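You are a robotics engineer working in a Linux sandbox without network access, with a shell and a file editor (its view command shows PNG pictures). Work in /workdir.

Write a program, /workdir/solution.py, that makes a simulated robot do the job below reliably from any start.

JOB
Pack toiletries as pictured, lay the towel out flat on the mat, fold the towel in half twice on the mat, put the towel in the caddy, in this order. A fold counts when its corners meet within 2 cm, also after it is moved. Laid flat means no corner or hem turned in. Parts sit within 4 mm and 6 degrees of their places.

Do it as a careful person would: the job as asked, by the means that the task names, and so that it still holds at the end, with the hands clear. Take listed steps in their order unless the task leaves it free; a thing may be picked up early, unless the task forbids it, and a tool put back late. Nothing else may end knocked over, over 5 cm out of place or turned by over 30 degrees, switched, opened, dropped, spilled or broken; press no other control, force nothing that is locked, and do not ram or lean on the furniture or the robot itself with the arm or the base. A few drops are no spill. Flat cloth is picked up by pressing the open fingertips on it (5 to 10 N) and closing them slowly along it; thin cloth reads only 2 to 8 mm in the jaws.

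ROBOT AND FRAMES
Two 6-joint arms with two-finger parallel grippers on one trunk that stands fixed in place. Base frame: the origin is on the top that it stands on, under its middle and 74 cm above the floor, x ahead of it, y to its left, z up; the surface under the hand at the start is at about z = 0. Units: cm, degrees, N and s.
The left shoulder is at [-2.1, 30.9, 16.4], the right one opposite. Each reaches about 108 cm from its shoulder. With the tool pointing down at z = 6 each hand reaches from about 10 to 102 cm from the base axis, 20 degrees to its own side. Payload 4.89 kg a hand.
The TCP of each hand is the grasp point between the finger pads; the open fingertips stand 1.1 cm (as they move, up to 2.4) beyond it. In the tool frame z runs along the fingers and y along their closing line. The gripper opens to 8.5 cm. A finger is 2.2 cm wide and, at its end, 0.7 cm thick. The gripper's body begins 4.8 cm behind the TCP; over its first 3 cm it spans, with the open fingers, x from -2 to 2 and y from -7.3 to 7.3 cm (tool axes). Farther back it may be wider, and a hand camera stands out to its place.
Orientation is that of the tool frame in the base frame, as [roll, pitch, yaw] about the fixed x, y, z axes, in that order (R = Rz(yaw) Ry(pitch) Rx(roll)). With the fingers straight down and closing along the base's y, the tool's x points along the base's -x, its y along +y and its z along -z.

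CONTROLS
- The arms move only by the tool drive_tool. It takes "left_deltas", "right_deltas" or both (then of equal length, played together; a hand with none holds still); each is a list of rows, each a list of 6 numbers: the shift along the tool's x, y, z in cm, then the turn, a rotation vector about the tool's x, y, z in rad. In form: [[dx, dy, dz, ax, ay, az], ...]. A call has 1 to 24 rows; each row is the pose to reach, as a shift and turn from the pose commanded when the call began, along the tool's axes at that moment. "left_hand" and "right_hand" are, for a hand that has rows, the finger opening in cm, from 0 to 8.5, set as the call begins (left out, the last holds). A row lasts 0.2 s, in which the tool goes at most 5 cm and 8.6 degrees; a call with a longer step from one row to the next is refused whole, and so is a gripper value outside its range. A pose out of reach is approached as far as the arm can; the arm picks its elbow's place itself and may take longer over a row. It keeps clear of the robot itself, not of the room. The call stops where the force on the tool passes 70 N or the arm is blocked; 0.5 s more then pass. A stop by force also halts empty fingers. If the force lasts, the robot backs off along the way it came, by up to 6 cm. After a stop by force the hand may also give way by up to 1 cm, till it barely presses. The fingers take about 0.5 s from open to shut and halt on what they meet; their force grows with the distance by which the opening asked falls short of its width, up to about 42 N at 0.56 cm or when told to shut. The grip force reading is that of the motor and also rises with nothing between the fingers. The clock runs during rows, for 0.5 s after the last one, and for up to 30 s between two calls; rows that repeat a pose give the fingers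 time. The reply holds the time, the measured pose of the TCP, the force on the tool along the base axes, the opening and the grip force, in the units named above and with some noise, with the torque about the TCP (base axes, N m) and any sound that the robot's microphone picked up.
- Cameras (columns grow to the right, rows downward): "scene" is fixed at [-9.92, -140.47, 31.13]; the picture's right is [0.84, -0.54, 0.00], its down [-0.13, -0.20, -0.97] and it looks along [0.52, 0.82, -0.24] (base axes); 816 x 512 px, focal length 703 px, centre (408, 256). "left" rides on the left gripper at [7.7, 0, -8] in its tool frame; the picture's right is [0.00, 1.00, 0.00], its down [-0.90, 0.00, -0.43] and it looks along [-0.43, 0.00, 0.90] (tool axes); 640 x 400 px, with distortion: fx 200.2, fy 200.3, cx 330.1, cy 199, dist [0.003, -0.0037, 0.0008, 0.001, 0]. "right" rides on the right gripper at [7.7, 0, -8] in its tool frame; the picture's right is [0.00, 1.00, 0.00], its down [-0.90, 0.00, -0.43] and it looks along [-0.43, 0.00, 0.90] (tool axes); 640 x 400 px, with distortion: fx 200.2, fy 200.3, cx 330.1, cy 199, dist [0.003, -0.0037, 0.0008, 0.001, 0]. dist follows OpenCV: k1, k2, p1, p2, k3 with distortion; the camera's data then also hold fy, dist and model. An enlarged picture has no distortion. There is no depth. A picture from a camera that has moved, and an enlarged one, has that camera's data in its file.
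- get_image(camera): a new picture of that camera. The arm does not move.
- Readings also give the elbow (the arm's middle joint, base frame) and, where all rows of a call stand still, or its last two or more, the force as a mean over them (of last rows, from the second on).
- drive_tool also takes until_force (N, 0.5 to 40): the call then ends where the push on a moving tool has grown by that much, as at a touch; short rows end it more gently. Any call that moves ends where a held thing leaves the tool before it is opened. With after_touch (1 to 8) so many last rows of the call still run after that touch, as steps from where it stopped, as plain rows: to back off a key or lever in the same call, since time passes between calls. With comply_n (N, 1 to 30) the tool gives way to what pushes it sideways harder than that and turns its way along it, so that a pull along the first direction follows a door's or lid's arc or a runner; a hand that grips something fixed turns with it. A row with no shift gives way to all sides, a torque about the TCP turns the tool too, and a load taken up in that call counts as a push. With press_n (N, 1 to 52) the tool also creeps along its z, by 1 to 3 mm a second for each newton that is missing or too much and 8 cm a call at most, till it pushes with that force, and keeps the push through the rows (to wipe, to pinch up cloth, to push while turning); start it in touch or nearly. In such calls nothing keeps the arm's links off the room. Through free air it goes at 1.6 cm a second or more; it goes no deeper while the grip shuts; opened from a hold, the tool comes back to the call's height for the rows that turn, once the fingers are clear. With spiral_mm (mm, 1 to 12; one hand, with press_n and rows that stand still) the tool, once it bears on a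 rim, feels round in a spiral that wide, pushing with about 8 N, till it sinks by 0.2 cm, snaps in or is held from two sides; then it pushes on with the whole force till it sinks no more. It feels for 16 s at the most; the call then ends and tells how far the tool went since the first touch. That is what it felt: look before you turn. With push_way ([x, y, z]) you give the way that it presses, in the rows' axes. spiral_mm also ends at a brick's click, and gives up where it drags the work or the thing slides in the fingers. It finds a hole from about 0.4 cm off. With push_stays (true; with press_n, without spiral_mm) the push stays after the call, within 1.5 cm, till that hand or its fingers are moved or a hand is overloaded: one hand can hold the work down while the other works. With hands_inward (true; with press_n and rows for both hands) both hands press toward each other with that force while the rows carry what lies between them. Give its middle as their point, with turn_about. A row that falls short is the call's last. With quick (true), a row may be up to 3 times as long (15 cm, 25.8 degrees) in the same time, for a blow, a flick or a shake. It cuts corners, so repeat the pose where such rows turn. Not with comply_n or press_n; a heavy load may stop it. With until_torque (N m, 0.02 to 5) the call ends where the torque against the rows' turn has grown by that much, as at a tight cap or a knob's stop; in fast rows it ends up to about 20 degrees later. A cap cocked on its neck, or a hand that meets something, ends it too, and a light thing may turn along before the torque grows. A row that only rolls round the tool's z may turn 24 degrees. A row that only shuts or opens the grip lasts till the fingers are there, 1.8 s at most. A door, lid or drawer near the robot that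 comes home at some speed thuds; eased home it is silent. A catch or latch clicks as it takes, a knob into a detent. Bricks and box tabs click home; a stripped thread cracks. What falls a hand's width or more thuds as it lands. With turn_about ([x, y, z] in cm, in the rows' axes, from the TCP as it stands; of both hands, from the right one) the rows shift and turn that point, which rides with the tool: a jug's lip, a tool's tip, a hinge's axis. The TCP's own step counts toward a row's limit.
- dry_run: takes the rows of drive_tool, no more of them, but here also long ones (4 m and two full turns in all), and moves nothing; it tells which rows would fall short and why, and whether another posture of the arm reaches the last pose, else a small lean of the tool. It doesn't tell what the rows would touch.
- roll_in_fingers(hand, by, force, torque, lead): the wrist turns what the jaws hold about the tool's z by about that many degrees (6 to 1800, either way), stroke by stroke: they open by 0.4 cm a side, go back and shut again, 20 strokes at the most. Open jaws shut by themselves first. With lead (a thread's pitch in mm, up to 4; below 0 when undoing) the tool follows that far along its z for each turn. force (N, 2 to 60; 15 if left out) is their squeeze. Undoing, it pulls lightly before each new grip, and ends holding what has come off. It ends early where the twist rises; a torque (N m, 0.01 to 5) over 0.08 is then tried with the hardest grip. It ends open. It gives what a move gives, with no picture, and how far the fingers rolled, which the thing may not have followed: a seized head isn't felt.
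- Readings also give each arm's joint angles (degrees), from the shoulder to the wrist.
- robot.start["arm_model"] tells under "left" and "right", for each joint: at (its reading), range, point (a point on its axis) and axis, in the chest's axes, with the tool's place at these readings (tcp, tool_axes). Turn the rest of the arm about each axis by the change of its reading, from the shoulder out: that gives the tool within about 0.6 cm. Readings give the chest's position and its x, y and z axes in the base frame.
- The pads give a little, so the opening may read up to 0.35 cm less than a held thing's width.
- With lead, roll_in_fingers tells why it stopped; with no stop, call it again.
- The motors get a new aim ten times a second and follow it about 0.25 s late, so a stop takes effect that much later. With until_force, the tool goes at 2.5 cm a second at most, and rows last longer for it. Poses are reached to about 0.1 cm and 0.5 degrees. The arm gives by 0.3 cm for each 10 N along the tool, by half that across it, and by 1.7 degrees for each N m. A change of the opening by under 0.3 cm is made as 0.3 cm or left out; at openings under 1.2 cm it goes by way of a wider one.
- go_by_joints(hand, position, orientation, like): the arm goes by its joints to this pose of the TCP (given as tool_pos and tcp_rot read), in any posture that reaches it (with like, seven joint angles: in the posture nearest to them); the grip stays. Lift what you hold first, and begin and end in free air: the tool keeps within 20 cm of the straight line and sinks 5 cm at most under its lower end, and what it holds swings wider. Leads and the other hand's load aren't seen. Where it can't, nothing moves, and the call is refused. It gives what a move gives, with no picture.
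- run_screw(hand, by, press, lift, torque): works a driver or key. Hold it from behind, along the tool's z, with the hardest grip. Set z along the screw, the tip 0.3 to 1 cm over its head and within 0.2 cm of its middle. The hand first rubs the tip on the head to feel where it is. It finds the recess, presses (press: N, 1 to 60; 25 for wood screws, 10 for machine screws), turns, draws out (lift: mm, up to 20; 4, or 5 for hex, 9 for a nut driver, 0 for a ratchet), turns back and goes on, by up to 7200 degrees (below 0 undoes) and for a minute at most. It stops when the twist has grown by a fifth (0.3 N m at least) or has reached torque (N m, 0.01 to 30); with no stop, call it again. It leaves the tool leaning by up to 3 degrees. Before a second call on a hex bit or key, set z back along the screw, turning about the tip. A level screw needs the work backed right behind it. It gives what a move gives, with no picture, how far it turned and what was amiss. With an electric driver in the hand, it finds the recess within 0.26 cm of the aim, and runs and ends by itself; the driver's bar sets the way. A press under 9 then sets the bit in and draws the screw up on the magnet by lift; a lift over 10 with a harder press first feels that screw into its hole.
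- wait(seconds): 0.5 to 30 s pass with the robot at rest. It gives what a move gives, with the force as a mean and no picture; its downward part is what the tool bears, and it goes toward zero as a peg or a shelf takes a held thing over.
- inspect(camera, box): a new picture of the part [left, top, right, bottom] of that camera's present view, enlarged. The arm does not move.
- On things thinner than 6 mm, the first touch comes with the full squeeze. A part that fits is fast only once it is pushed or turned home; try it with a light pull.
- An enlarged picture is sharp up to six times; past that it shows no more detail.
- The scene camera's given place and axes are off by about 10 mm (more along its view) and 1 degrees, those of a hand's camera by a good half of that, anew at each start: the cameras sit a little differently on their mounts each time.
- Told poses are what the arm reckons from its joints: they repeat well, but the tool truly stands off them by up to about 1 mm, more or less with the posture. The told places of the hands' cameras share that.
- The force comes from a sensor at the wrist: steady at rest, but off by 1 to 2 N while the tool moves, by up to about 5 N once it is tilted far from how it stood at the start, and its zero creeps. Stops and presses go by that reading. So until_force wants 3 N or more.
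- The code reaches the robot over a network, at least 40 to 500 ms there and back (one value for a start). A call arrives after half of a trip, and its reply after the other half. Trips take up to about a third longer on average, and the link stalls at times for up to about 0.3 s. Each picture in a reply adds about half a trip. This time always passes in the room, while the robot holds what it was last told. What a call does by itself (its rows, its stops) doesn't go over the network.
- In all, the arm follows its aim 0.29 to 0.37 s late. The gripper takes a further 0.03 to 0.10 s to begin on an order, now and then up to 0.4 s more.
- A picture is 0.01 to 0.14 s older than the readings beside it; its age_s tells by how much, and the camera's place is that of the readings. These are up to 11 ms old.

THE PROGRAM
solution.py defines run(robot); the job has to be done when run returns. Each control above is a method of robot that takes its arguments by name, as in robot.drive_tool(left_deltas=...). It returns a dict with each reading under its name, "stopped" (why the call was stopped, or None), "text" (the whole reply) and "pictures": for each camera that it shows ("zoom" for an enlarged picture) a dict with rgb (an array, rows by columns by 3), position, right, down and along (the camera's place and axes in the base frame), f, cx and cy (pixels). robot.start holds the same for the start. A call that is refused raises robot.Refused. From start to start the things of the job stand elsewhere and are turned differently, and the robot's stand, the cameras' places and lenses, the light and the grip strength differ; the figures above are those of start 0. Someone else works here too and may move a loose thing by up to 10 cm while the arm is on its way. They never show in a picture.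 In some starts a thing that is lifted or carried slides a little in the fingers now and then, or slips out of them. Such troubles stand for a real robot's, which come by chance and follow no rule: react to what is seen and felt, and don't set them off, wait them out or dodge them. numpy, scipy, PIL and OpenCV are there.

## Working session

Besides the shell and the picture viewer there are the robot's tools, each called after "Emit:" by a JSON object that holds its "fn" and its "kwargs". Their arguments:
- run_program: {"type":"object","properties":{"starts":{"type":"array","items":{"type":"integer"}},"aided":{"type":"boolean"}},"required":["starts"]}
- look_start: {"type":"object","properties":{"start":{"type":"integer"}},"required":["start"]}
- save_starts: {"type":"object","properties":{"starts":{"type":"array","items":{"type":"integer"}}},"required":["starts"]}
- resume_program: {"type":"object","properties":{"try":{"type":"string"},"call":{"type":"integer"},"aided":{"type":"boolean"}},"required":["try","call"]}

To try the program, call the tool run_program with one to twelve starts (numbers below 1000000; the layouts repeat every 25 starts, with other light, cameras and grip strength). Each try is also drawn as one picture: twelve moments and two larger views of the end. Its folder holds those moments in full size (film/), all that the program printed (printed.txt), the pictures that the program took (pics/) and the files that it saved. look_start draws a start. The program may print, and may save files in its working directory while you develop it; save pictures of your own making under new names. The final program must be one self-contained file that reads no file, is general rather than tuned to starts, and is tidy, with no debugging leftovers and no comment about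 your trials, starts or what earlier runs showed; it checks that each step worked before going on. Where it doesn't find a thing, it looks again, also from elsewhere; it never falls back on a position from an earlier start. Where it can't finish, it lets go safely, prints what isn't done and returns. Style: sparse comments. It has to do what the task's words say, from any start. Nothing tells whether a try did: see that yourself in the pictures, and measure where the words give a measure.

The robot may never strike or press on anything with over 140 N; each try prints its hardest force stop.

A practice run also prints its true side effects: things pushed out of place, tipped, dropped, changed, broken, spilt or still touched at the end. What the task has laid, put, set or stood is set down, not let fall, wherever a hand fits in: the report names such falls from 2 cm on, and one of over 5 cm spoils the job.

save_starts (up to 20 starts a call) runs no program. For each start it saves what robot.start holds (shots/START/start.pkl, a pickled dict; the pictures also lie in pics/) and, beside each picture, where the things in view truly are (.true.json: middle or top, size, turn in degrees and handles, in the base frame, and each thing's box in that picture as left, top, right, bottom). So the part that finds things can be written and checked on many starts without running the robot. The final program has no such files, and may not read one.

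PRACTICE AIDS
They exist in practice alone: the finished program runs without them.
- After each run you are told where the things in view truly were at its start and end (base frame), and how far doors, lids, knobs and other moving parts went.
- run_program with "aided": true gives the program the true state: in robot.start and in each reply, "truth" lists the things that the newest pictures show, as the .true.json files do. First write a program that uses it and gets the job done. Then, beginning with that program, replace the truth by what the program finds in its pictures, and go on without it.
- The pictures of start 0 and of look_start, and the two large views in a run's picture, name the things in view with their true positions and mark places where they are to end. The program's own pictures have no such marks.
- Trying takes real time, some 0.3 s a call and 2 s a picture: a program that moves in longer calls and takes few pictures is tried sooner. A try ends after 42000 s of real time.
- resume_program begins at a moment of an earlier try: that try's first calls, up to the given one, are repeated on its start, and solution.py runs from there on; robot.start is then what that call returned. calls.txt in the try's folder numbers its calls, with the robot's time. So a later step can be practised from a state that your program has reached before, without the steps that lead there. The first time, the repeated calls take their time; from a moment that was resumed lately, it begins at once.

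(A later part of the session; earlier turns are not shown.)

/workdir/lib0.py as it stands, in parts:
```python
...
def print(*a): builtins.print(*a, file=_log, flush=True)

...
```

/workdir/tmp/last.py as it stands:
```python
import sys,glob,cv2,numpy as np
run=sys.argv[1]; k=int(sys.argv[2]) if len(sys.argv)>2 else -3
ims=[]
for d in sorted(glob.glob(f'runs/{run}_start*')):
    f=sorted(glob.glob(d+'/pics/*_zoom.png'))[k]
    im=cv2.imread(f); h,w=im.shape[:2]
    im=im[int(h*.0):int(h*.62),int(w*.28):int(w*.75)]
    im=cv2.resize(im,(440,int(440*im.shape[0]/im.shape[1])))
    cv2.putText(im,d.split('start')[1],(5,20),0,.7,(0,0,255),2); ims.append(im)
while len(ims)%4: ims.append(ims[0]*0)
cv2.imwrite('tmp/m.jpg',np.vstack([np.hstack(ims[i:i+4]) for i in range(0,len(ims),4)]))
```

Emit:
{"fn": "run_program", "kwargs": {"starts": [503,508,513,515,516,517,518,519,520,521,522,524]}}

```text
start 503: the program ran to its end; ended at 523 s after 220 calls; force stops 0; side effects: none; picture: runs/123_start503/film.png
truly, at the start (base frame, cm): caddy middle [36.1, -41.2, 1.6], turned -90.0 degrees; soap dish middle [32.0, -18.7, 1.3], turned -90.0 degrees; pink soap middle [40.5, -18.7, 1.6], turned -85.0 degrees; travel shampoo middle [46.5, -26.8, 5.1], turned 0.0 degrees; soap dish lid middle [48.8, -18.7, 1.5], turned -90.0 degrees; shampoo cap middle [35.5, -26.8, 1.3], turned 90.0 degrees; towel middle [37.9, 29.8, 0.4], its own corners [[21.7, 51.1, 1.0], [26.3, 7.3, 0.4], [53.8, 9.3, 0.4], [48.1, 50.4, 0.3]], 100% lying open; mat top [38.5, 17.0, 0.2], turned -90.0 degrees; caddy top [31.4, -41.2, 0.4], turned -90.0 degrees; caddy leaflet middle [64.6, -32.0, 13.3], turned -90.0 degrees; white toiletry tray middle [40.5, -21.2, 0.6], turned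 -90.0 degrees; mosquito trap middle [46.6, 55.4, 6.9], turned -94.0 degrees
truly, at the end (base frame, cm): caddy middle [36.5, -41.1, 1.6], turned -90.0 degrees; soap dish middle [49.2, -37.2, 1.3], turned -90.0 degrees; pink soap middle [49.3, -37.3, 2.0], turned -90.0 degrees; travel shampoo middle [49.3, -46.7, 5.1], turned -90.0 degrees; soap dish lid middle [49.2, -37.2, 2.6], turned -90.0 degrees; shampoo cap middle [49.3, -46.7, 9.5], turned 90.0 degrees; towel middle [31.6, -41.8, 1.6], its own corners [[21.8, -35.1, 2.6], [21.8, -35.2, 0.7], [21.8, -34.9, 1.3], [20.6, -35.8, 1.7]], 26% lying open; mat top [38.5, 17.0, 0.2], turned -90.0 degrees; caddy top [31.8, -41.2, 0.4], turned -90.0 degrees; emergency lantern middle [47.3, 66.4, 7.5], turned -90.0 degrees; mosquito trap middle [46.6, 55.1, 6.8], turned -94.0 degrees; caddy leaflet middle [64.6, -32.0, 13.3], turned -90.0 degrees; wifi router middle [48.1, 77.8, 7.3], turned -90.0 degrees; green lead middle [32.0, 63.8, 0.2]; charging chart middle [63.8, 89.0, 18.7], turned -90.0 degrees; white toiletry tray middle [40.5, -21.2, 0.6], turned -90.0 degrees

start 508: the program ran to its end; ended at 577 s after 256 calls; force stops 0; side effects: none; picture: runs/123_start508/film.png
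truly, at the start (base frame, cm): caddy middle [31.1, -61.9, 1.6], turned -94.0 degrees; soap dish middle [31.5, -38.5, 1.3], turned -90.0 degrees; pink soap middle [40.0, -38.5, 1.6], turned -85.0 degrees; travel shampoo middle [46.0, -46.6, 5.1], turned 0.0 degrees; soap dish lid middle [48.3, -38.5, 1.5], turned -90.0 degrees; shampoo cap middle [35.0, -46.6, 1.3], turned 90.0 degrees; towel middle [37.8, 10.8, 0.5], its own corners [[23.0, 33.2, 1.0], [25.0, -10.7, 0.4], [52.3, -10.6, 0.4], [48.9, 29.9, 1.5]], 99% lying open; mat top [38.5, -3.0, 0.2], turned -90.0 degrees; caddy top [26.4, -61.5, 0.4], turned -94.0 degrees
truly, at the end (base frame, cm): caddy middle [31.1, -61.9, 1.6], turned -94.0 degrees; soap dish middle [44.0, -59.0, 1.3], turned -95.0 degrees; pink soap middle [44.1, -59.1, 2.0], turned -94.0 degrees; travel shampoo middle [43.3, -68.6, 5.1], turned -94.0 degrees; soap dish lid middle [44.0, -59.0, 2.7], turned -95.0 degrees; shampoo cap middle [43.3, -68.6, 9.5], turned 85.0 degrees; towel middle [26.9, -61.9, 1.6], its own corners [[17.5, -54.5, 2.6], [18.0, -54.3, 0.7], [17.9, -54.1, 1.6], [16.5, -55.2, 2.0]], 26% lying open; mat top [38.5, -3.0, 0.2], turned -90.0 degrees; caddy top [26.4, -61.6, 0.4], turned -94.0 degrees; emergency lantern middle [47.3, 46.4, 7.5], turned -90.0 degrees; mosquito trap middle [47.0, 34.5, 6.8], turned -90.0 degrees; wifi router middle [48.1, 57.8, 7.3], turned -90.0 degrees; green lead middle [32.0, 43.8, 0.2]; green small plug middle [34.2, 58.5, 0.5], turned 0.0 degrees; yellow small plug middle [24.7, 54.2, 0.6], turned 0.0 degrees; green wide plug middle [29.8, 58.7, 0.5], turned 0.0 degrees

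start 513: the program ran to its end; ended at 526 s after 226 calls; force stops 0; side effects: none; picture: runs/123_start513/film.png
truly, at the start (base frame, cm): caddy middle [34.4, -92.1, 1.6], turned -85.0 degrees; soap dish middle [31.5, -68.5, 1.3], turned -90.0 degrees; pink soap middle [40.0, -68.5, 1.6], turned -85.0 degrees; travel shampoo middle [46.0, -76.6, 5.1], turned 0.0 degrees; soap dish lid middle [48.3, -68.5, 1.5], turned -90.0 degrees; shampoo cap middle [35.0, -76.6, 1.3], turned 90.0 degrees; towel middle [31.7, -20.2, 0.4], its own corners [[19.1, 2.9, 0.6], [17.1, -41.0, 0.4], [44.6, -42.6, 0.4], [45.1, 0.7, 0.1]], 100% lying open; mat top [38.5, -33.0, 0.2], turned -90.0 degrees; caddy top [29.7, -92.5, 0.4], turned -85.0 degrees; mosquito trap middle [47.0, 4.6, 6.9], turned -89.0 degrees; white toiletry tray middle [40.0, -71.0, 0.6], turned -90.0 degrees; emergency lantern middle [47.3, 16.4, 7.5], turned -90.0 degrees; wifi router middle [48.1, 27.8, 7.3], turned -90.0 degrees; green lead middle [32.0, 13.8, 0.2]; caddy leaflet middle [64.6, -82.0, 13.3], turned -90.0 degrees
truly, at the end (base frame, cm): caddy middle [34.4, -92.2, 1.6], turned -85.0 degrees; soap dish middle [46.8, -87.4, 1.3], turned -86.0 degrees; travel shampoo middle [47.6, -97.0, 5.1], turned -86.0 degrees; soap dish lid middle [46.8, -87.4, 2.6], turned -86.0 degrees; shampoo cap middle [47.6, -97.0, 9.5], turned 93.0 degrees; towel middle [29.3, -92.5, 1.6], its own corners [[18.8, -86.5, 2.4], [18.7, -86.8, 0.7], [18.1, -86.7, 1.3], [18.2, -87.8, 1.9]], 27% lying open; mat top [38.5, -33.0, 0.2], turned -90.0 degrees; caddy top [29.8, -92.6, 0.4], turned -85.0 degrees; caddy leaflet middle [64.6, -82.0, 13.3], turned -90.0 degrees; charging chart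 middle [63.9, 39.0, 18.7], turned -90.0 degrees; wifi router middle [48.1, 27.8, 7.3], turned -90.0 degrees; green small plug middle [34.2, 28.5, 0.5], turned 0.0 degrees; green wide plug middle [29.8, 28.7, 0.5], turned 0.0 degrees; yellow small plug middle [24.7, 24.2, 0.6], turned 0.0 degrees; emergency lantern middle [47.3, 16.4, 7.5], turned -90.0 degrees; yellow wide plug middle [20.3, 24.2, 0.5], turned 0.0 degrees

start 515: the program ran to its end; ended at 447 s after 221 calls; force stops 0; side effects: none; picture: runs/123_start515/film.png
truly, at the start (base frame, cm): caddy middle [33.6, -93.3, 1.6], turned -90.0 degrees; soap dish middle [31.8, -69.6, 1.3], turned -92.0 degrees; pink soap middle [40.3, -69.9, 1.6], turned -87.0 degrees; travel shampoo middle [46.0, -78.2, 5.1], turned -2.0 degrees; soap dish lid middle [48.6, -70.2, 1.5], turned -92.0 degrees; shampoo cap middle [35.0, -77.8, 1.3], turned 88.0 degrees; towel middle [34.2, -20.5, 0.4], its own corners [[21.8, 3.3, 0.7], [19.0, -40.7, 0.4], [46.4, -43.4, 0.4], [48.7, -0.3, 0.3]], 100% lying open; mat top [38.5, -33.0, 0.2], turned -90.0 degrees; caddy top [28.9, -93.4, 0.4], turned -90.0 degrees; mosquito trap middle [47.0, 4.5, 6.8], turned -90.0 degrees; emergency lantern middle [47.3, 16.4, 7.5], turned -90.0 degrees; green lead middle [32.0, 13.8, 0.2]; white toiletry tray middle [40.2, -72.4, 0.6], turned -92.0 degrees; wifi router middle [48.1, 27.8, 7.3], turned -90.0 degrees; yellow lead middle [22.5, 10.3, 0.2]; green small plug middle [34.2, 28.5, 0.5], turned 0.0 degrees
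truly, at the end (base frame, cm): caddy middle [33.6, -93.4, 1.6], turned -90.0 degrees; soap dish middle [46.3, -89.5, 1.3], turned -90.0 degrees; travel shampoo middle [46.3, -99.1, 5.1], turned -90.0 degrees; soap dish lid middle [46.3, -89.5, 2.6], turned -90.0 degrees; shampoo cap middle [46.3, -99.1, 9.5], turned 86.0 degrees; towel middle [28.7, -93.4, 1.7], its own corners [[18.7, -86.6, 2.5], [18.9, -86.8, 0.7], [18.2, -86.8, 1.4], [18.1, -87.2, 1.9]], 27% lying open; mat top [38.5, -33.0, 0.2], turned -90.0 degrees; caddy top [28.9, -93.4, 0.4], turned -90.0 degrees; charging chart middle [63.9, 39.0, 18.7], turned -90.0 degrees; caddy leaflet middle [64.6, -82.0, 13.3], turned -90.0 degrees; wifi router middle [48.1, 27.8, 7.3], turned -90.0 degrees; green small plug middle [34.2, 28.5, 0.5], turned 0.0 degrees; green wide plug middle [29.8, 28.7, 0.5], turned 0.0 degrees; yellow small plug middle [24.7, 24.2, 0.6], turned 0.0 degrees; emergency lantern middle [47.3, 16.4, 7.5], turned -90.0 degrees; yellow wide plug middle [20.3, 24.2, 0.5], turned 0.0 degrees

start 516: the program ran to its end; ended at 490 s after 215 calls; force stops 0; side effects: none; picture: runs/123_start516/film.png
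truly, at the start (base frame, cm): caddy middle [36.0, -41.6, 1.6], turned -90.0 degrees; soap dish middle [31.5, -18.5, 1.3], turned -90.0 degrees; pink soap middle [40.0, -18.5, 1.6], turned -85.0 degrees; travel shampoo middle [46.0, -26.6, 5.1], turned 0.0 degrees; soap dish lid middle [48.3, -18.5, 1.5], turned -90.0 degrees; shampoo cap middle [35.0, -26.6, 1.3], turned 90.0 degrees; towel middle [38.4, 29.2, 0.4], its own corners [[26.7, 53.2, 0.3], [22.6, 9.3, 0.4], [50.0, 5.8, 0.4], [53.2, 49.7, 0.9]], 100% lying open; mat top [38.5, 17.0, 0.2], turned -90.0 degrees; caddy top [31.3, -41.6, 0.4], turned -90.0 degrees; caddy leaflet middle [64.6, -32.0, 13.3], turned -90.0 degrees; white toiletry tray middle [40.0, -21.0, 0.6], turned -90.0 degrees
truly, at the end (base frame, cm): caddy middle [36.1, -41.6, 1.6], turned -90.0 degrees; soap dish middle [48.9, -37.9, 1.3], turned -90.0 degrees; pink soap middle [48.8, -38.0, 2.0], turned -90.0 degrees; travel shampoo middle [48.8, -47.5, 5.1], turned -90.0 degrees; soap dish lid middle [48.9, -37.9, 2.7], turned -90.0 degrees; shampoo cap middle [48.8, -47.5, 9.5], turned 89.0 degrees; towel middle [31.9, -42.5, 1.6], its own corners [[21.9, -35.5, 2.3], [22.2, -36.1, 0.7], [22.0, -35.9, 1.3], [21.1, -36.2, 1.6]], 27% lying open; mat top [38.5, 17.0, 0.2], turned -90.0 degrees; caddy top [31.4, -41.6, 0.4], turned -90.0 degrees; emergency lantern middle [47.3, 66.4, 7.5], turned -90.0 degrees; mosquito trap middle [47.0, 54.5, 6.8], turned -90.0 degrees; caddy leaflet middle [64.6, -32.0, 13.3], turned -90.0 degrees; green lead middle [32.0, 63.8, 0.2]; yellow lead middle [22.5, 60.3, 0.2]; charging chart middle [63.8, 89.0, 18.7], turned -90.0 degrees; white toiletry tray middle [40.0, -21.0, 0.6], turned -90.0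 degrees

start 517: the program ran to its end; ended at 522 s after 217 calls; force stops 0; side effects: none; picture: runs/123_start517/film.png
truly, at the start (base frame, cm): caddy middle [34.6, -91.5, 1.6], turned -93.0 degrees; soap dish middle [31.5, -68.5, 1.3], turned -90.0 degrees; pink soap middle [40.0, -68.5, 1.6], turned -85.0 degrees; travel shampoo middle [46.0, -76.6, 5.1], turned 0.0 degrees; soap dish lid middle [48.3, -68.5, 1.5], turned -90.0 degrees; shampoo cap middle [35.0, -76.6, 1.3], turned 90.0 degrees; towel middle [33.9, -18.8, 0.4], its own corners [[19.5, 3.6, 0.7], [20.9, -40.5, 0.4], [48.5, -40.1, 0.4], [45.4, 1.9, 1.4]], 100% lying open; mat top [38.5, -33.0, 0.2], turned -90.0 degrees; caddy top [29.9, -91.3, 0.4], turned -93.0 degrees; mosquito trap middle [46.2, 6.6, 6.8], turned -98.0 degrees; emergency lantern middle [47.3, 16.4, 7.5], turned -90.0 degrees; green lead middle [32.0, 13.8, 0.2]; yellow lead middle [22.5, 10.3, 0.2]; white toiletry tray middle [40.0, -71.0, 0.6], turned -90.0 degrees; wifi router middle [48.1, 27.8, 7.3], turned -90.0 degrees
truly, at the end (base frame, cm): caddy middle [34.6, -91.7, 1.6], turned -93.0 degrees; soap dish middle [47.5, -88.6, 1.3], turned -93.0 degrees; pink soap middle [47.5, -88.7, 2.0], turned -93.0 degrees; travel shampoo middle [46.9, -98.2, 5.1], turned -94.0 degrees; soap dish lid middle [47.5, -88.6, 2.6], turned -93.0 degrees; shampoo cap middle [46.9, -98.2, 9.5], turned 86.0 degrees; towel middle [30.5, -92.0, 1.7], its own corners [[21.3, -84.1, 2.4], [21.2, -85.0, 0.7], [20.9, -84.7, 1.2], [20.5, -84.7, 2.1]], 27% lying open; mat top [38.5, -33.0, 0.2], turned -90.0 degrees; caddy top [29.9, -91.4, 0.4], turned -93.0 degrees; charging chart middle [63.9, 39.0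, 18.7], turned -90.0 degrees; battery pack middle [47.1, 61.2, 6.9], turned -90.0 degrees; caddy leaflet middle [64.6, -82.0, 13.3], turned -90.0 degrees; wifi router middle [48.1, 27.8, 7.3], turned -90.0 degrees; green small plug middle [34.2, 28.5, 0.5], turned 0.0 degrees; green wide plug middle [29.8, 28.6, 0.5], turned 0.0 degrees; yellow small plug middle [24.7, 24.2, 0.6], turned 0.0 degrees

start 518: the program ran to its end; ended at 453 s after 212 calls; force stops 0; side effects: none; picture: runs/123_start518/film.png
truly, at the start (base frame, cm): caddy middle [35.4, -42.8, 1.6], turned -89.0 degrees; soap dish middle [31.5, -18.5, 1.3], turned -90.0 degrees; pink soap middle [40.0, -18.5, 1.6], turned -85.0 degrees; travel shampoo middle [46.0, -26.6, 5.1], turned 0.0 degrees; soap dish lid middle [48.3, -18.5, 1.5], turned -90.0 degrees; shampoo cap middle [35.0, -26.6, 1.3], turned 90.0 degrees; towel middle [40.7, 28.3, 0.4], its own corners [[27.9, 51.4, 0.3], [26.2, 7.4, 0.4], [53.8, 5.9, 0.4], [54.7, 49.0, 1.9]], 100% lying open; mat top [38.5, 17.0, 0.2], turned -90.0 degrees; caddy top [30.7, -42.9, 0.4], turned -89.0 degrees; caddy leaflet middle [64.4, -32.4, 13.3], turned -90.0 degrees; white toiletry tray middle [40.0, -21.0, 0.6], turned -90.0 degrees
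truly, at the end (base frame, cm): caddy middle [35.6, -42.8, 1.6], turned -89.0 degrees; soap dish middle [48.3, -38.8, 1.3], turned -89.0 degrees; pink soap middle [48.2, -38.9, 2.0], turned -89.0 degrees; travel shampoo middle [48.5, -48.3, 5.1], turned -89.0 degrees; soap dish lid middle [48.3, -38.8, 2.6], turned -89.0 degrees; shampoo cap middle [48.5, -48.3, 9.5], turned 92.0 degrees; towel middle [31.2, -43.5, 1.6], its own corners [[21.2, -36.7, 2.4], [21.1, -37.1, 0.7], [20.6, -37.3, 1.3], [20.4, -37.9, 1.9]], 27% lying open; mat top [38.5, 17.0, 0.2], turned -90.0 degrees; caddy top [30.9, -42.9, 0.4], turned -89.0 degrees; emergency lantern middle [47.3, 66.4, 7.5], turned -90.0 degrees; wifi router middle [48.1, 77.8, 7.3], turned -90.0 degrees; mosquito trap middle [47.0, 54.5, 6.8], turned -90.0 degrees; green lead middle [32.0, 63.8, 0.2]; caddy leaflet middle [64.4, -32.4, 13.3], turned -90.0 degrees; charging chart middle [63.9, 89.0, 18.7], turned -90.0 degrees; white toiletry tray middle [40.0, -21.0, 0.6], turned -90.0 degrees

start 519: the program ran to its end; ended at 500 s after 243 calls; force stops 0; side effects: none; picture: runs/123_start519/film.png
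truly, at the start (base frame, cm): caddy middle [36.5, -37.1, 1.6], turned -92.0 degrees; soap dish middle [22.2, -14.2, 1.3], turned -87.0 degrees; pink soap middle [30.7, -13.8, 1.6], turned -82.0 degrees; travel shampoo middle [37.1, -21.6, 5.1], turned 3.0 degrees; soap dish lid middle [39.0, -13.4, 1.5], turned -87.0 degrees; shampoo cap middle [26.1, -22.1, 1.3], turned 93.0 degrees; towel middle [37.0, 34.7, 0.5], its own corners [[17.9, 53.5, 0.3], [27.9, 11.3, 0.4], [54.9, 16.2, 0.4], [44.6, 54.8, 2.0]], 100% lying open; mat top [38.5, 22.0, 0.2], turned -90.0 degrees; caddy top [31.8, -36.9, 0.4], turned -92.0 degrees; caddy leaflet middle [64.6, -27.0, 13.3], turned -90.0 degrees; white toiletry tray middle [30.8, -16.3, 0.6], turned -87.0 degrees
truly, at the end (base frame, cm): caddy middle [36.6, -37.1, 1.6], turned -92.0 degrees; soap dish middle [49.5, -33.8, 1.3], turned -92.0 degrees; pink soap middle [49.4, -33.8, 2.0], turned -92.0 degrees; travel shampoo middle [49.1, -43.4, 5.1], turned -93.0 degrees; soap dish lid middle [49.5, -33.8, 2.7], turned -92.0 degrees; shampoo cap middle [49.1, -43.4, 9.5], turned 80.0 degrees; towel middle [32.1, -37.6, 1.7], its own corners [[23.1, -30.0, 2.6], [22.1, -31.2, 0.7], [21.4, -30.9, 1.4], [21.9, -31.0, 2.1]], 28% lying open; mat top [38.5, 22.0, 0.2], turned -90.0 degrees; caddy top [31.9, -36.9, 0.4], turned -92.0 degrees; emergency lantern middle [47.3, 71.4, 7.5], turned -90.0 degrees; mosquito trap middle [47.0, 59.5, 6.8], turned -90.0 degrees; green lead middle [32.0, 68.8, 0.2]; caddy leaflet middle [64.6, -27.0, 13.3], turned -90.0 degrees; charging chart middle [63.9, 94.0, 18.7], turned -90.0 degrees

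start 520: the program ran to its end; ended at 734 s after 353 calls; force stops 0; side effects: none; picture: runs/123_start520/film.png
truly, at the start (base frame, cm): caddy middle [26.9, -92.2, 1.6], turned -95.0 degrees; soap dish middle [31.5, -68.5, 1.3], turned -90.0 degrees; pink soap middle [40.0, -68.5, 1.6], turned -85.0 degrees; travel shampoo middle [46.0, -76.6, 5.1], turned 0.0 degrees; soap dish lid middle [48.3, -68.5, 1.5], turned -90.0 degrees; shampoo cap middle [35.0, -76.6, 1.3], turned 90.0 degrees; towel middle [32.4, -21.6, 0.4], its own corners [[18.9, 1.6, 0.6], [17.9, -42.5, 0.4], [45.4, -44.2, 0.4], [46.3, -0.2, 0.3]], 100% lying open; mat top [38.5, -33.0, 0.2], turned -90.0 degrees; caddy top [22.2, -91.8, 0.4], turned -95.0 degrees; mosquito trap middle [47.0, 4.5, 6.8], turned -90.0 degrees; emergency lantern middle [47.3, 16.4, 7.5], turned -90.0 degrees; white toiletry tray middle [40.0, -71.0, 0.6], turned -90.0 degrees; green lead middle [32.0, 13.8, 0.2]; wifi router middle [48.1, 27.8, 7.3], turned -90.0 degrees; yellow lead middle [22.5, 10.3, 0.2]
truly, at the end (base frame, cm): caddy middle [26.8, -92.4, 1.6], turned -95.0 degrees; soap dish middle [39.8, -89.8, 1.3], turned -95.0 degrees; travel shampoo middle [39.0, -99.3, 5.1], turned -96.0 degrees; soap dish lid middle [39.8, -89.8, 2.6], turned -95.0 degrees; shampoo cap middle [39.0, -99.3, 9.5], turned 68.0 degrees; towel middle [22.2, -91.9, 1.6], its own corners [[13.1, -84.1, 2.4], [13.1, -84.5, 0.7], [12.8, -84.1, 1.3], [12.2, -84.4, 1.8]], 27% lying open; mat top [38.5, -33.0, 0.2], turned -90.0 degrees; caddy top [22.2, -91.9, 0.4], turned -95.0 degrees; charging chart middle [63.9, 39.0, 18.7], turned -90.0 degrees; battery pack middle [47.1, 61.2, 6.9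], turned -90.0 degrees; wifi router middle [48.1, 27.8, 7.3], turned -90.0 degrees; green small plug middle [34.2, 28.5, 0.5], turned 0.0 degrees; green wide plug middle [29.8, 28.7, 0.5], turned 0.0 degrees; caddy leaflet middle [64.6, -82.0, 13.3], turned -90.0 degrees; yellow small plug middle [24.7, 24.2, 0.6], turned 0.0 degrees; emergency lantern middle [47.3, 16.4, 7.5], turned -90.0 degrees

start 521: the program ran to its end; ended at 451 s after 210 calls; force stops 0; side effects: none; picture: runs/123_start521/film.png
truly, at the start (base frame, cm): caddy middle [31.5, -92.5, 1.6], turned -88.0 degrees; soap dish middle [28.0, -69.1, 1.3], turned -87.0 degrees; pink soap middle [36.5, -68.7, 1.6], turned -82.0 degrees; travel shampoo middle [42.9, -76.5, 5.1], turned 3.0 degrees; soap dish lid middle [44.8, -68.3, 1.5], turned -87.0 degrees; shampoo cap middle [31.9, -77.0, 1.3], turned 93.0 degrees; towel middle [33.7, -21.5, 0.4], its own corners [[20.0, 1.6, 0.7], [19.4, -42.5, 0.4], [46.9, -44.0, 0.4], [47.5, -0.2, 0.7]], 100% lying open; mat top [38.5, -33.0, 0.2], turned -90.0 degrees; caddy top [26.8, -92.7, 0.4], turned -88.0 degrees; mosquito trap middle [47.0, 4.5, 6.8], turned -90.0 degrees; emergency lantern middle [47.3, 16.4, 7.5], turned -90.0 degrees; green lead middle [32.0, 13.8, 0.2]; wifi router middle [48.1, 27.8, 7.3], turned -90.0 degrees; yellow lead middle [22.5, 10.3, 0.2]; white toiletry tray middle [36.7, -71.2, 0.6], turned -87.0 degrees
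truly, at the end (base frame, cm): caddy middle [31.5, -92.5, 1.6], turned -88.0 degrees; soap dish middle [44.1, -88.2, 1.3], turned -88.0 degrees; travel shampoo middle [44.4, -97.8, 5.1], turned -88.0 degrees; soap dish lid middle [44.1, -88.2, 2.6], turned -88.0 degrees; shampoo cap middle [44.4, -97.8, 9.5], turned 102.0 degrees; towel middle [26.6, -93.8, 1.6], its own corners [[17.4, -86.6, 2.6], [17.1, -87.2, 0.7], [16.8, -86.6, 1.2], [16.3, -87.1, 1.8]], 26% lying open; mat top [38.5, -33.0, 0.2], turned -90.0 degrees; caddy top [26.8, -92.7, 0.4], turned -88.0 degrees; charging chart middle [63.9, 39.0, 18.7], turned -90.0 degrees; wifi router middle [48.1, 27.8, 7.3], turned -90.0 degrees; caddy leaflet middle [64.5, -82.0, 13.3], turned -91.0 degrees; green small plug middle [34.2, 28.5, 0.5], turned 0.0 degrees; green wide plug middle [29.8, 28.7, 0.5], turned 0.0 degrees; yellow small plug middle [24.7, 24.2, 0.6], turned 0.0 degrees; emergency lantern middle [47.3, 16.4, 7.5], turned -90.0 degrees; yellow wide plug middle [20.3, 24.2, 0.5], turned 0.0 degrees

start 522: the program ran to its end; ended at 429 s after 217 calls; force stops 0; side effects: none; picture: runs/123_start522/film.png
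truly, at the start (base frame, cm): caddy middle [33.6, -51.5, 1.6], turned -89.0 degrees; soap dish middle [27.7, -28.7, 1.3], turned -88.0 degrees; pink soap middle [36.2, -28.4, 1.6], turned -83.0 degrees; travel shampoo middle [42.4, -36.4, 5.1], turned 2.0 degrees; soap dish lid middle [44.5, -28.2, 1.5], turned -88.0 degrees; shampoo cap middle [31.4, -36.7, 1.3], turned 92.0 degrees; towel middle [37.8, 19.6, 0.4], its own corners [[24.6, 42.9, 0.8], [23.2, -1.1, 0.4], [50.7, -3.1, 0.4], [50.7, 39.8, 1.3]], 100% lying open; mat top [38.5, 7.0, 0.2], turned -90.0 degrees; caddy top [28.9, -51.6, 0.4], turned -89.0 degrees; caddy leaflet middle [64.6, -42.0, 13.3], turned -90.0 degrees; white toiletry tray middle [36.3, -30.9, 0.6], turned -88.0 degrees
truly, at the end (base frame, cm): caddy middle [33.7, -51.6, 1.6], turned -89.0 degrees; soap dish middle [46.4, -47.5, 1.3], turned -89.0 degrees; travel shampoo middle [46.5, -57.1, 5.1], turned -89.0 degrees; soap dish lid middle [46.4, -47.5, 2.6], turned -89.0 degrees; shampoo cap middle [46.5, -57.1, 9.5], turned 92.0 degrees; towel middle [28.9, -52.4, 1.6], its own corners [[18.9, -45.6, 2.4], [19.2, -46.2, 0.7], [18.8, -45.9, 1.2], [18.4, -45.9, 1.8]], 27% lying open; mat top [38.5, 7.0, 0.2], turned -90.0 degrees; caddy top [29.0, -51.7, 0.4], turned -89.0 degrees; mosquito trap middle [46.9, 44.6, 6.8], turned -91.0 degrees; caddy leaflet middle [64.6, -42.0, 13.3], turned -90.0 degrees; charging chart middle [63.9, 79.0, 18.7], turned -90.0 degrees; white toiletry tray middle [36.3, -30.9, 0.6], turned -88.0 degrees

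start 524: the program ran to its end; ended at 443 s after 225 calls; force stops 0; side effects: none; picture: runs/123_start524/film.png
truly, at the start (base frame, cm): caddy middle [34.4, -61.9, 1.6], turned -93.0 degrees; soap dish middle [29.7, -38.5, 1.3], turned -90.0 degrees; pink soap middle [38.2, -38.5, 1.6], turned -85.0 degrees; travel shampoo middle [44.3, -46.5, 5.1], turned 0.0 degrees; soap dish lid middle [46.5, -38.4, 1.5], turned -90.0 degrees; shampoo cap middle [33.3, -46.6, 1.3], turned 90.0 degrees; towel middle [37.8, 11.1, 0.5], its own corners [[23.9, 33.9, 0.9], [24.3, -10.3, 0.4], [51.9, -10.5, 0.4], [49.6, 30.0, 0.4]], 100% lying open; mat top [38.5, -3.0, 0.2], turned -90.0 degrees; caddy top [29.7, -61.7, 0.4], turned -93.0 degrees
truly, at the end (base frame, cm): caddy middle [34.5, -62.0, 1.6], turned -94.0 degrees; soap dish middle [47.5, -58.9, 1.3], turned -94.0 degrees; pink soap middle [47.5, -59.1, 2.0], turned -94.0 degrees; travel shampoo middle [46.9, -68.5, 5.1], turned -94.0 degrees; soap dish lid middle [47.5, -58.9, 2.6], turned -94.0 degrees; shampoo cap middle [46.9, -68.5, 9.5], turned 87.0 degrees; towel middle [30.2, -62.7, 1.7], its own corners [[21.3, -55.0, 2.5], [21.0, -55.3, 0.7], [20.8, -55.0, 1.5], [20.2, -55.5, 1.9]], 27% lying open; mat top [38.5, -3.0, 0.2], turned -90.0 degrees; caddy top [29.8, -61.7, 0.4], turned -94.0 degrees; emergency lantern middle [47.3, 46.4, 7.5], turned -90.0 degrees; wifi router middle [48.1, 57.8, 7.3], turned -90.0 degrees; mosquito trap middle [46.8, 34.4, 6.8], turned -88.0 degrees; green lead middle [32.0, 43.8, 0.2]; light switch rocker middle [73.5, -85.0, 45.3], turned to 7.0 degrees (shut -7.0, open 7.0); caddy leaflet middle [64.6, -52.0, 13.3], turned -90.0 degrees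; green small plug middle [34.2, 58.5, 0.5], turned 0.0 degrees
truly, parts that move: light switch rocker turns from -7 (shut) to 7 (open) degrees: 7 at the start, 7 to 7 on the way, 7 at the end
```

```bash
cd /workdir && ls runs/123_start520 | head; for d in runs/123_start*; do echo "$d: $(cat $d/printed.txt | head -3)"; done; cat > tmp/m123.py <<'EOF'
import numpy as np, itertools
D={503:((36.5,-41.1,-90),(49.2,-37.2,-90),(49.3,-46.7,-90),[[21.8,-35.1,2.6],[21.8,-35.2,0.7],[21.8,-34.9,1.3],[20.6,-35.8,1.7]]),
508:((31.1,-61.9,-94),(44.0,-59.0,-95),(43.3,-68.6,-94),[[17.5,-54.5,2.6],[18.0,-54.3,0.7],[17.9,-54.1,1.6],[16.5,-55.2,2.0]]),
513:((34.4,-92.2,-85),(46.8,-87.4,-86),(47.6,-97.0,-86),[[18.8,-86.5,2.4],[18.7,-86.8,0.7],[18.1,-86.7,1.3],[18.2,-87.8,1.9]]),
515:((33.6,-93.4,-90),(46.3,-89.5,-90),(46.3,-99.1,-90),[[18.7,-86.6,2.5],[18.9,-86.8,0.7],[18.2,-86.8,1.4],[18.1,-87.2,1.9]]),
516:((36.1,-41.6,-90),(48.9,-37.9,-90),(48.8,-47.5,-90),[[21.9,-35.5,2.3],[22.2,-36.1,0.7],[22.0,-35.9,1.3],[21.1,-36.2,1.6]]),
517:((34.6,-91.7,-93),(47.5,-88.6,-93),(46.9,-98.2,-94),[[21.3,-84.1,2.4],[21.2,-85.0,0.7],[20.9,-84.7,1.2],[20.5,-84.7,2.1]]),
518:((35.6,-42.8,-89),(48.3,-38.8,-89),(48.5,-48.3,-89),[[21.2,-36.7,2.4],[21.1,-37.1,0.7],[20.6,-37.3,1.3],[20.4,-37.9,1.9]]),
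519:((36.6,-37.1,-92),(49.5,-33.8,-92),(49.1,-43.4,-93),[[23.1,-30.0,2.6],[22.1,-31.2,0.7],[21.4,-30.9,1.4],[21.9,-31.0,2.1]]),
520:((26.8,-92.4,-95),(39.8,-89.8,-95),(39.0,-99.3,-96),[[13.1,-84.1,2.4],[13.1,-84.5,0.7],[12.8,-84.1,1.3],[12.2,-84.4,1.8]]),
521:((31.5,-92.5,-88),(44.1,-88.2,-88),(44.4,-97.8,-88),[[17.4,-86.6,2.6],[17.1,-87.2,0.7],[16.8,-86.6,1.2],[16.3,-87.1,1.8]]),
522:((33.7,-51.6,-89),(46.4,-47.5,-89),(46.5,-57.1,-89),[[18.9,-45.6,2.4],[19.2,-46.2,0.7],[18.8,-45.9,1.2],[18.4,-45.9,1.8]]),
524:((34.5,-62.0,-94),(47.5,-58.9,-94),(46.9,-68.5,-94),[[21.3,-55.0,2.5],[21.0,-55.3,0.7],[20.8,-55.0,1.5],[20.2,-55.5,1.9]])}
for s,(c,d,b,k) in D.items():
    a=np.radians(c[2]+90); R=np.array([[np.cos(a),np.sin(a)],[-np.sin(a),np.cos(a)]])
    k=np.array(k); P=list(itertools.combinations(range(4),2))
    print(s,'dish',np.linalg.norm(R@(np.subtract(d[:2],c[:2]))-(12.72,3.85)).round(2),'bottle',np.linalg.norm(R@(np.subtract(b[:2],c[:2]))-(12.7,-5.74)).round(2),'2D',[round(np.linalg.norm((k[i]-k[j])[:2]),1) for i,j in P],'3D',[round(np.linalg.norm((k[i]-k[j])),1) for i,j in P])
print(P)
EOF
python3 tmp/m123.py | sed 's/np.float64//g'; python3 tmp/last.py 123
```

```text
calls.txt
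film
film.png
pics
printed.txt
solution.py
runs/123_start503: 
runs/123_start508: 
runs/123_start513: 
runs/123_start515: 
runs/123_start516: 
runs/123_start517: 
runs/123_start518: 
runs/123_start519: 
runs/123_start520: 
runs/123_start521: 
runs/123_start522: 
runs/123_start524: 
503 dish 0.05 bottle 0.17 2D [(0.1), (0.2), (1.4), (0.3), (1.3), (1.5)] 3D [(1.9), (1.3), (1.7), (0.7), (1.7), (1.6)]
508 dish 0.08 bottle 0.11 2D [(0.5), (0.6), (1.2), (0.2), (1.7), (1.8)] 3D [(2.0), (1.1), (1.4), (0.9), (2.2), (1.8)]
513 dish 0.16 bottle 0.19 2D [(0.3), (0.7), (1.4), (0.6), (1.1), (1.1)] 3D [(1.7), (1.3), (1.5), (0.9), (1.6), (1.3)]
515 dish 0.05 bottle 0.04 2D [(0.3), (0.5), (0.8), (0.7), (0.9), (0.4)] 3D [(1.8), (1.2), (1.0), (1.0), (1.5), (0.6)]
516 dish 0.17 bottle 0.16 2D [(0.7), (0.4), (1.1), (0.3), (1.1), (0.9)] 3D [(1.7), (1.1), (1.3), (0.7), (1.4), (1.0)]
517 dish 0.08 bottle 0.13 2D [(0.9), (0.7), (1.0), (0.4), (0.8), (0.4)] 3D [(1.9), (1.4), (1.0), (0.7), (1.6), (1.0)]
518 dish 0.09 bottle 0.1 2D [(0.4), (0.8), (1.4), (0.5), (1.1), (0.6)] 3D [(1.7), (1.4), (1.5), (0.8), (1.6), (0.9)]
519 dish 0.12 bottle 0.12 2D [(1.6), (1.9), (1.6), (0.8), (0.3), (0.5)] 3D [(2.5), (2.3), (1.6), (1.0), (1.4), (0.9)]
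520 dish 0.13 bottle 0.09 2D [(0.4), (0.3), (0.9), (0.5), (0.9), (0.7)] 3D [(1.7), (1.1), (1.1), (0.8), (1.4), (0.8)]
521 dish 0.02 bottle 0.01 2D [(0.7), (0.6), (1.2), (0.7), (0.8), (0.7)] 3D [(2.0), (1.5), (1.4), (0.8), (1.4), (0.9)]
522 dish 0.06 bottle 0.02 2D [(0.7), (0.3), (0.6), (0.5), (0.9), (0.4)] 3D [(1.8), (1.2), (0.8), (0.7), (1.4), (0.7)]
524 dish 0.15 bottle 0.17 2D [(0.4), (0.5), (1.2), (0.4), (0.8), (0.8)] 3D [(1.8), (1.1), (1.3), (0.9), (1.5), (0.9)]
[(0, 1), (0, 2), (0, 3), (1, 2), (1, 3), (2, 3)]
```

View /workdir/tmp/m.jpg

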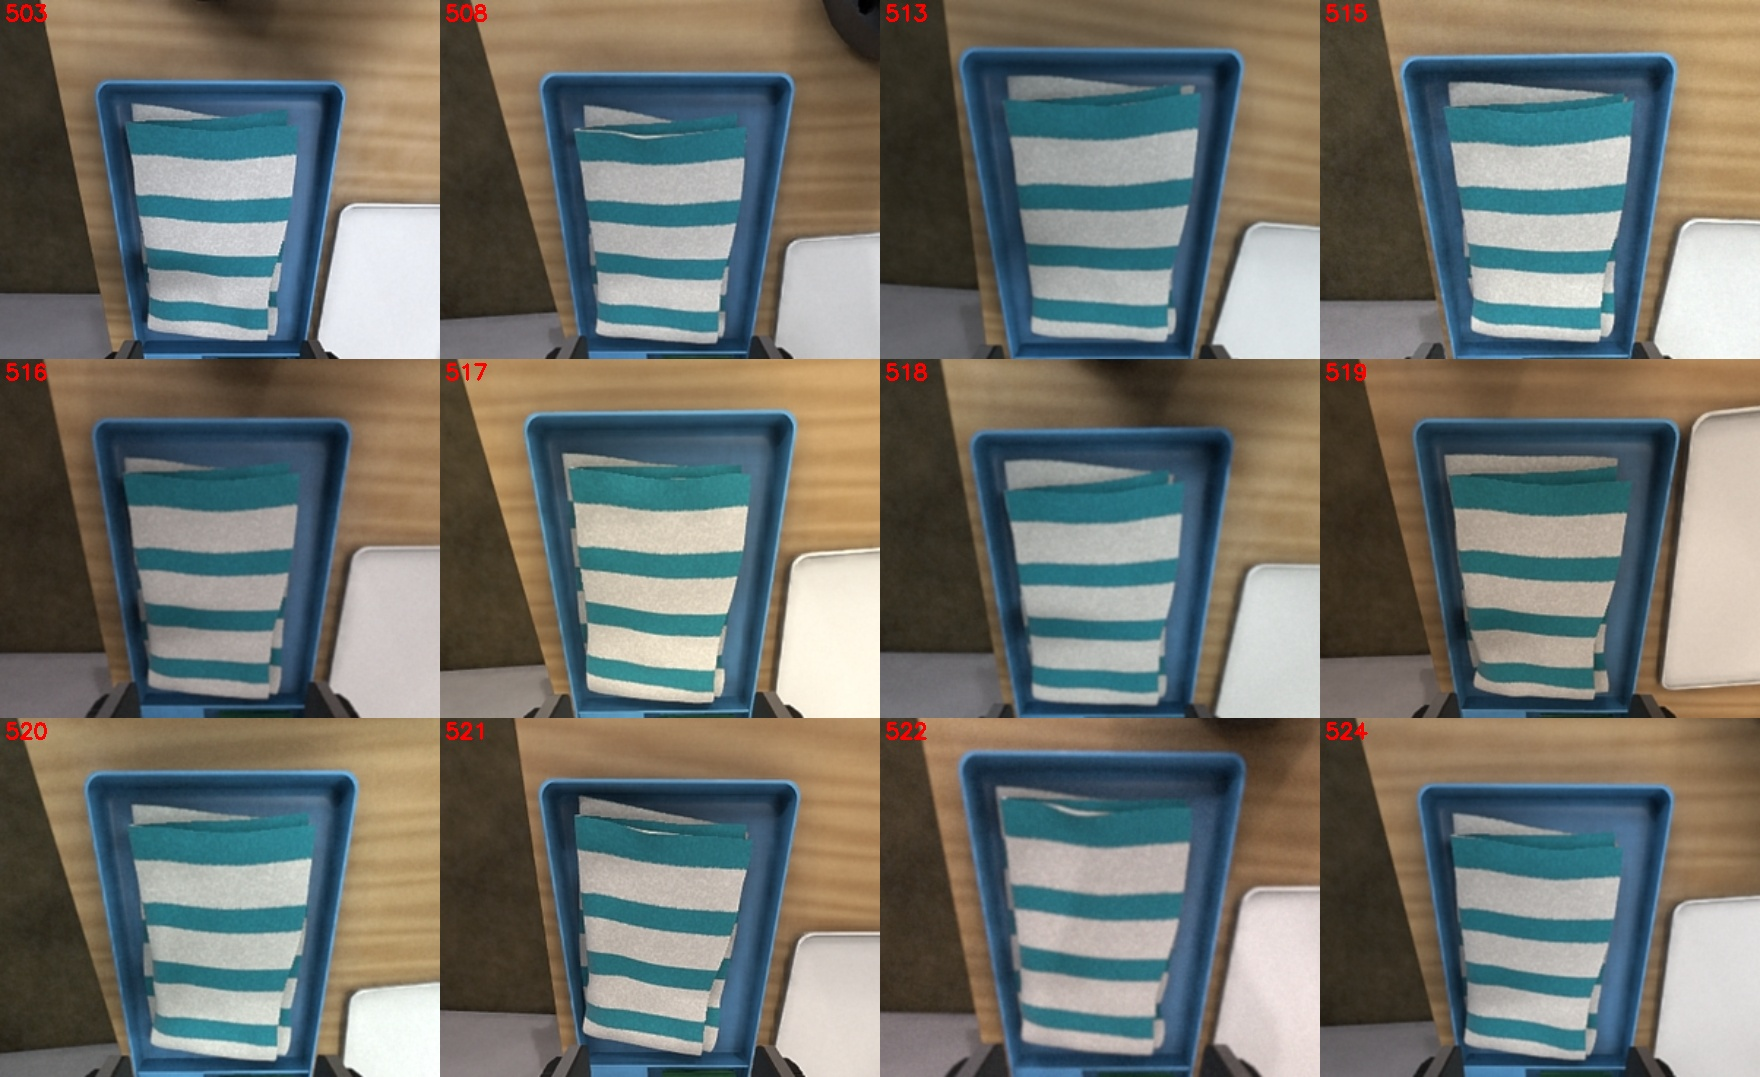

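```bash
cd /workdir && head -5 runs/123_start520/calls.txt | cut -c1-300; for d in runs/123_start*; do echo "== $d"; grep -i "left the\|leaves\|slip\|thud\|blocked\|reach\|refus" $d/calls.txt | cut -c1-220 | sed 's/right_deltas[^)]*//' | head -12; done
```

```text
1 1.5 s drive_tool
2 6.1 s drive_tool
3 8.0 s drive_tool
4 8.1 s inspect
5 11.8 s drive_tool
== runs/123_start503
== runs/123_start508
== runs/123_start513
== runs/123_start515
== runs/123_start516
== runs/123_start517
== runs/123_start518
== runs/123_start519
== runs/123_start520
== runs/123_start521
== runs/123_start522
== runs/123_start524
```

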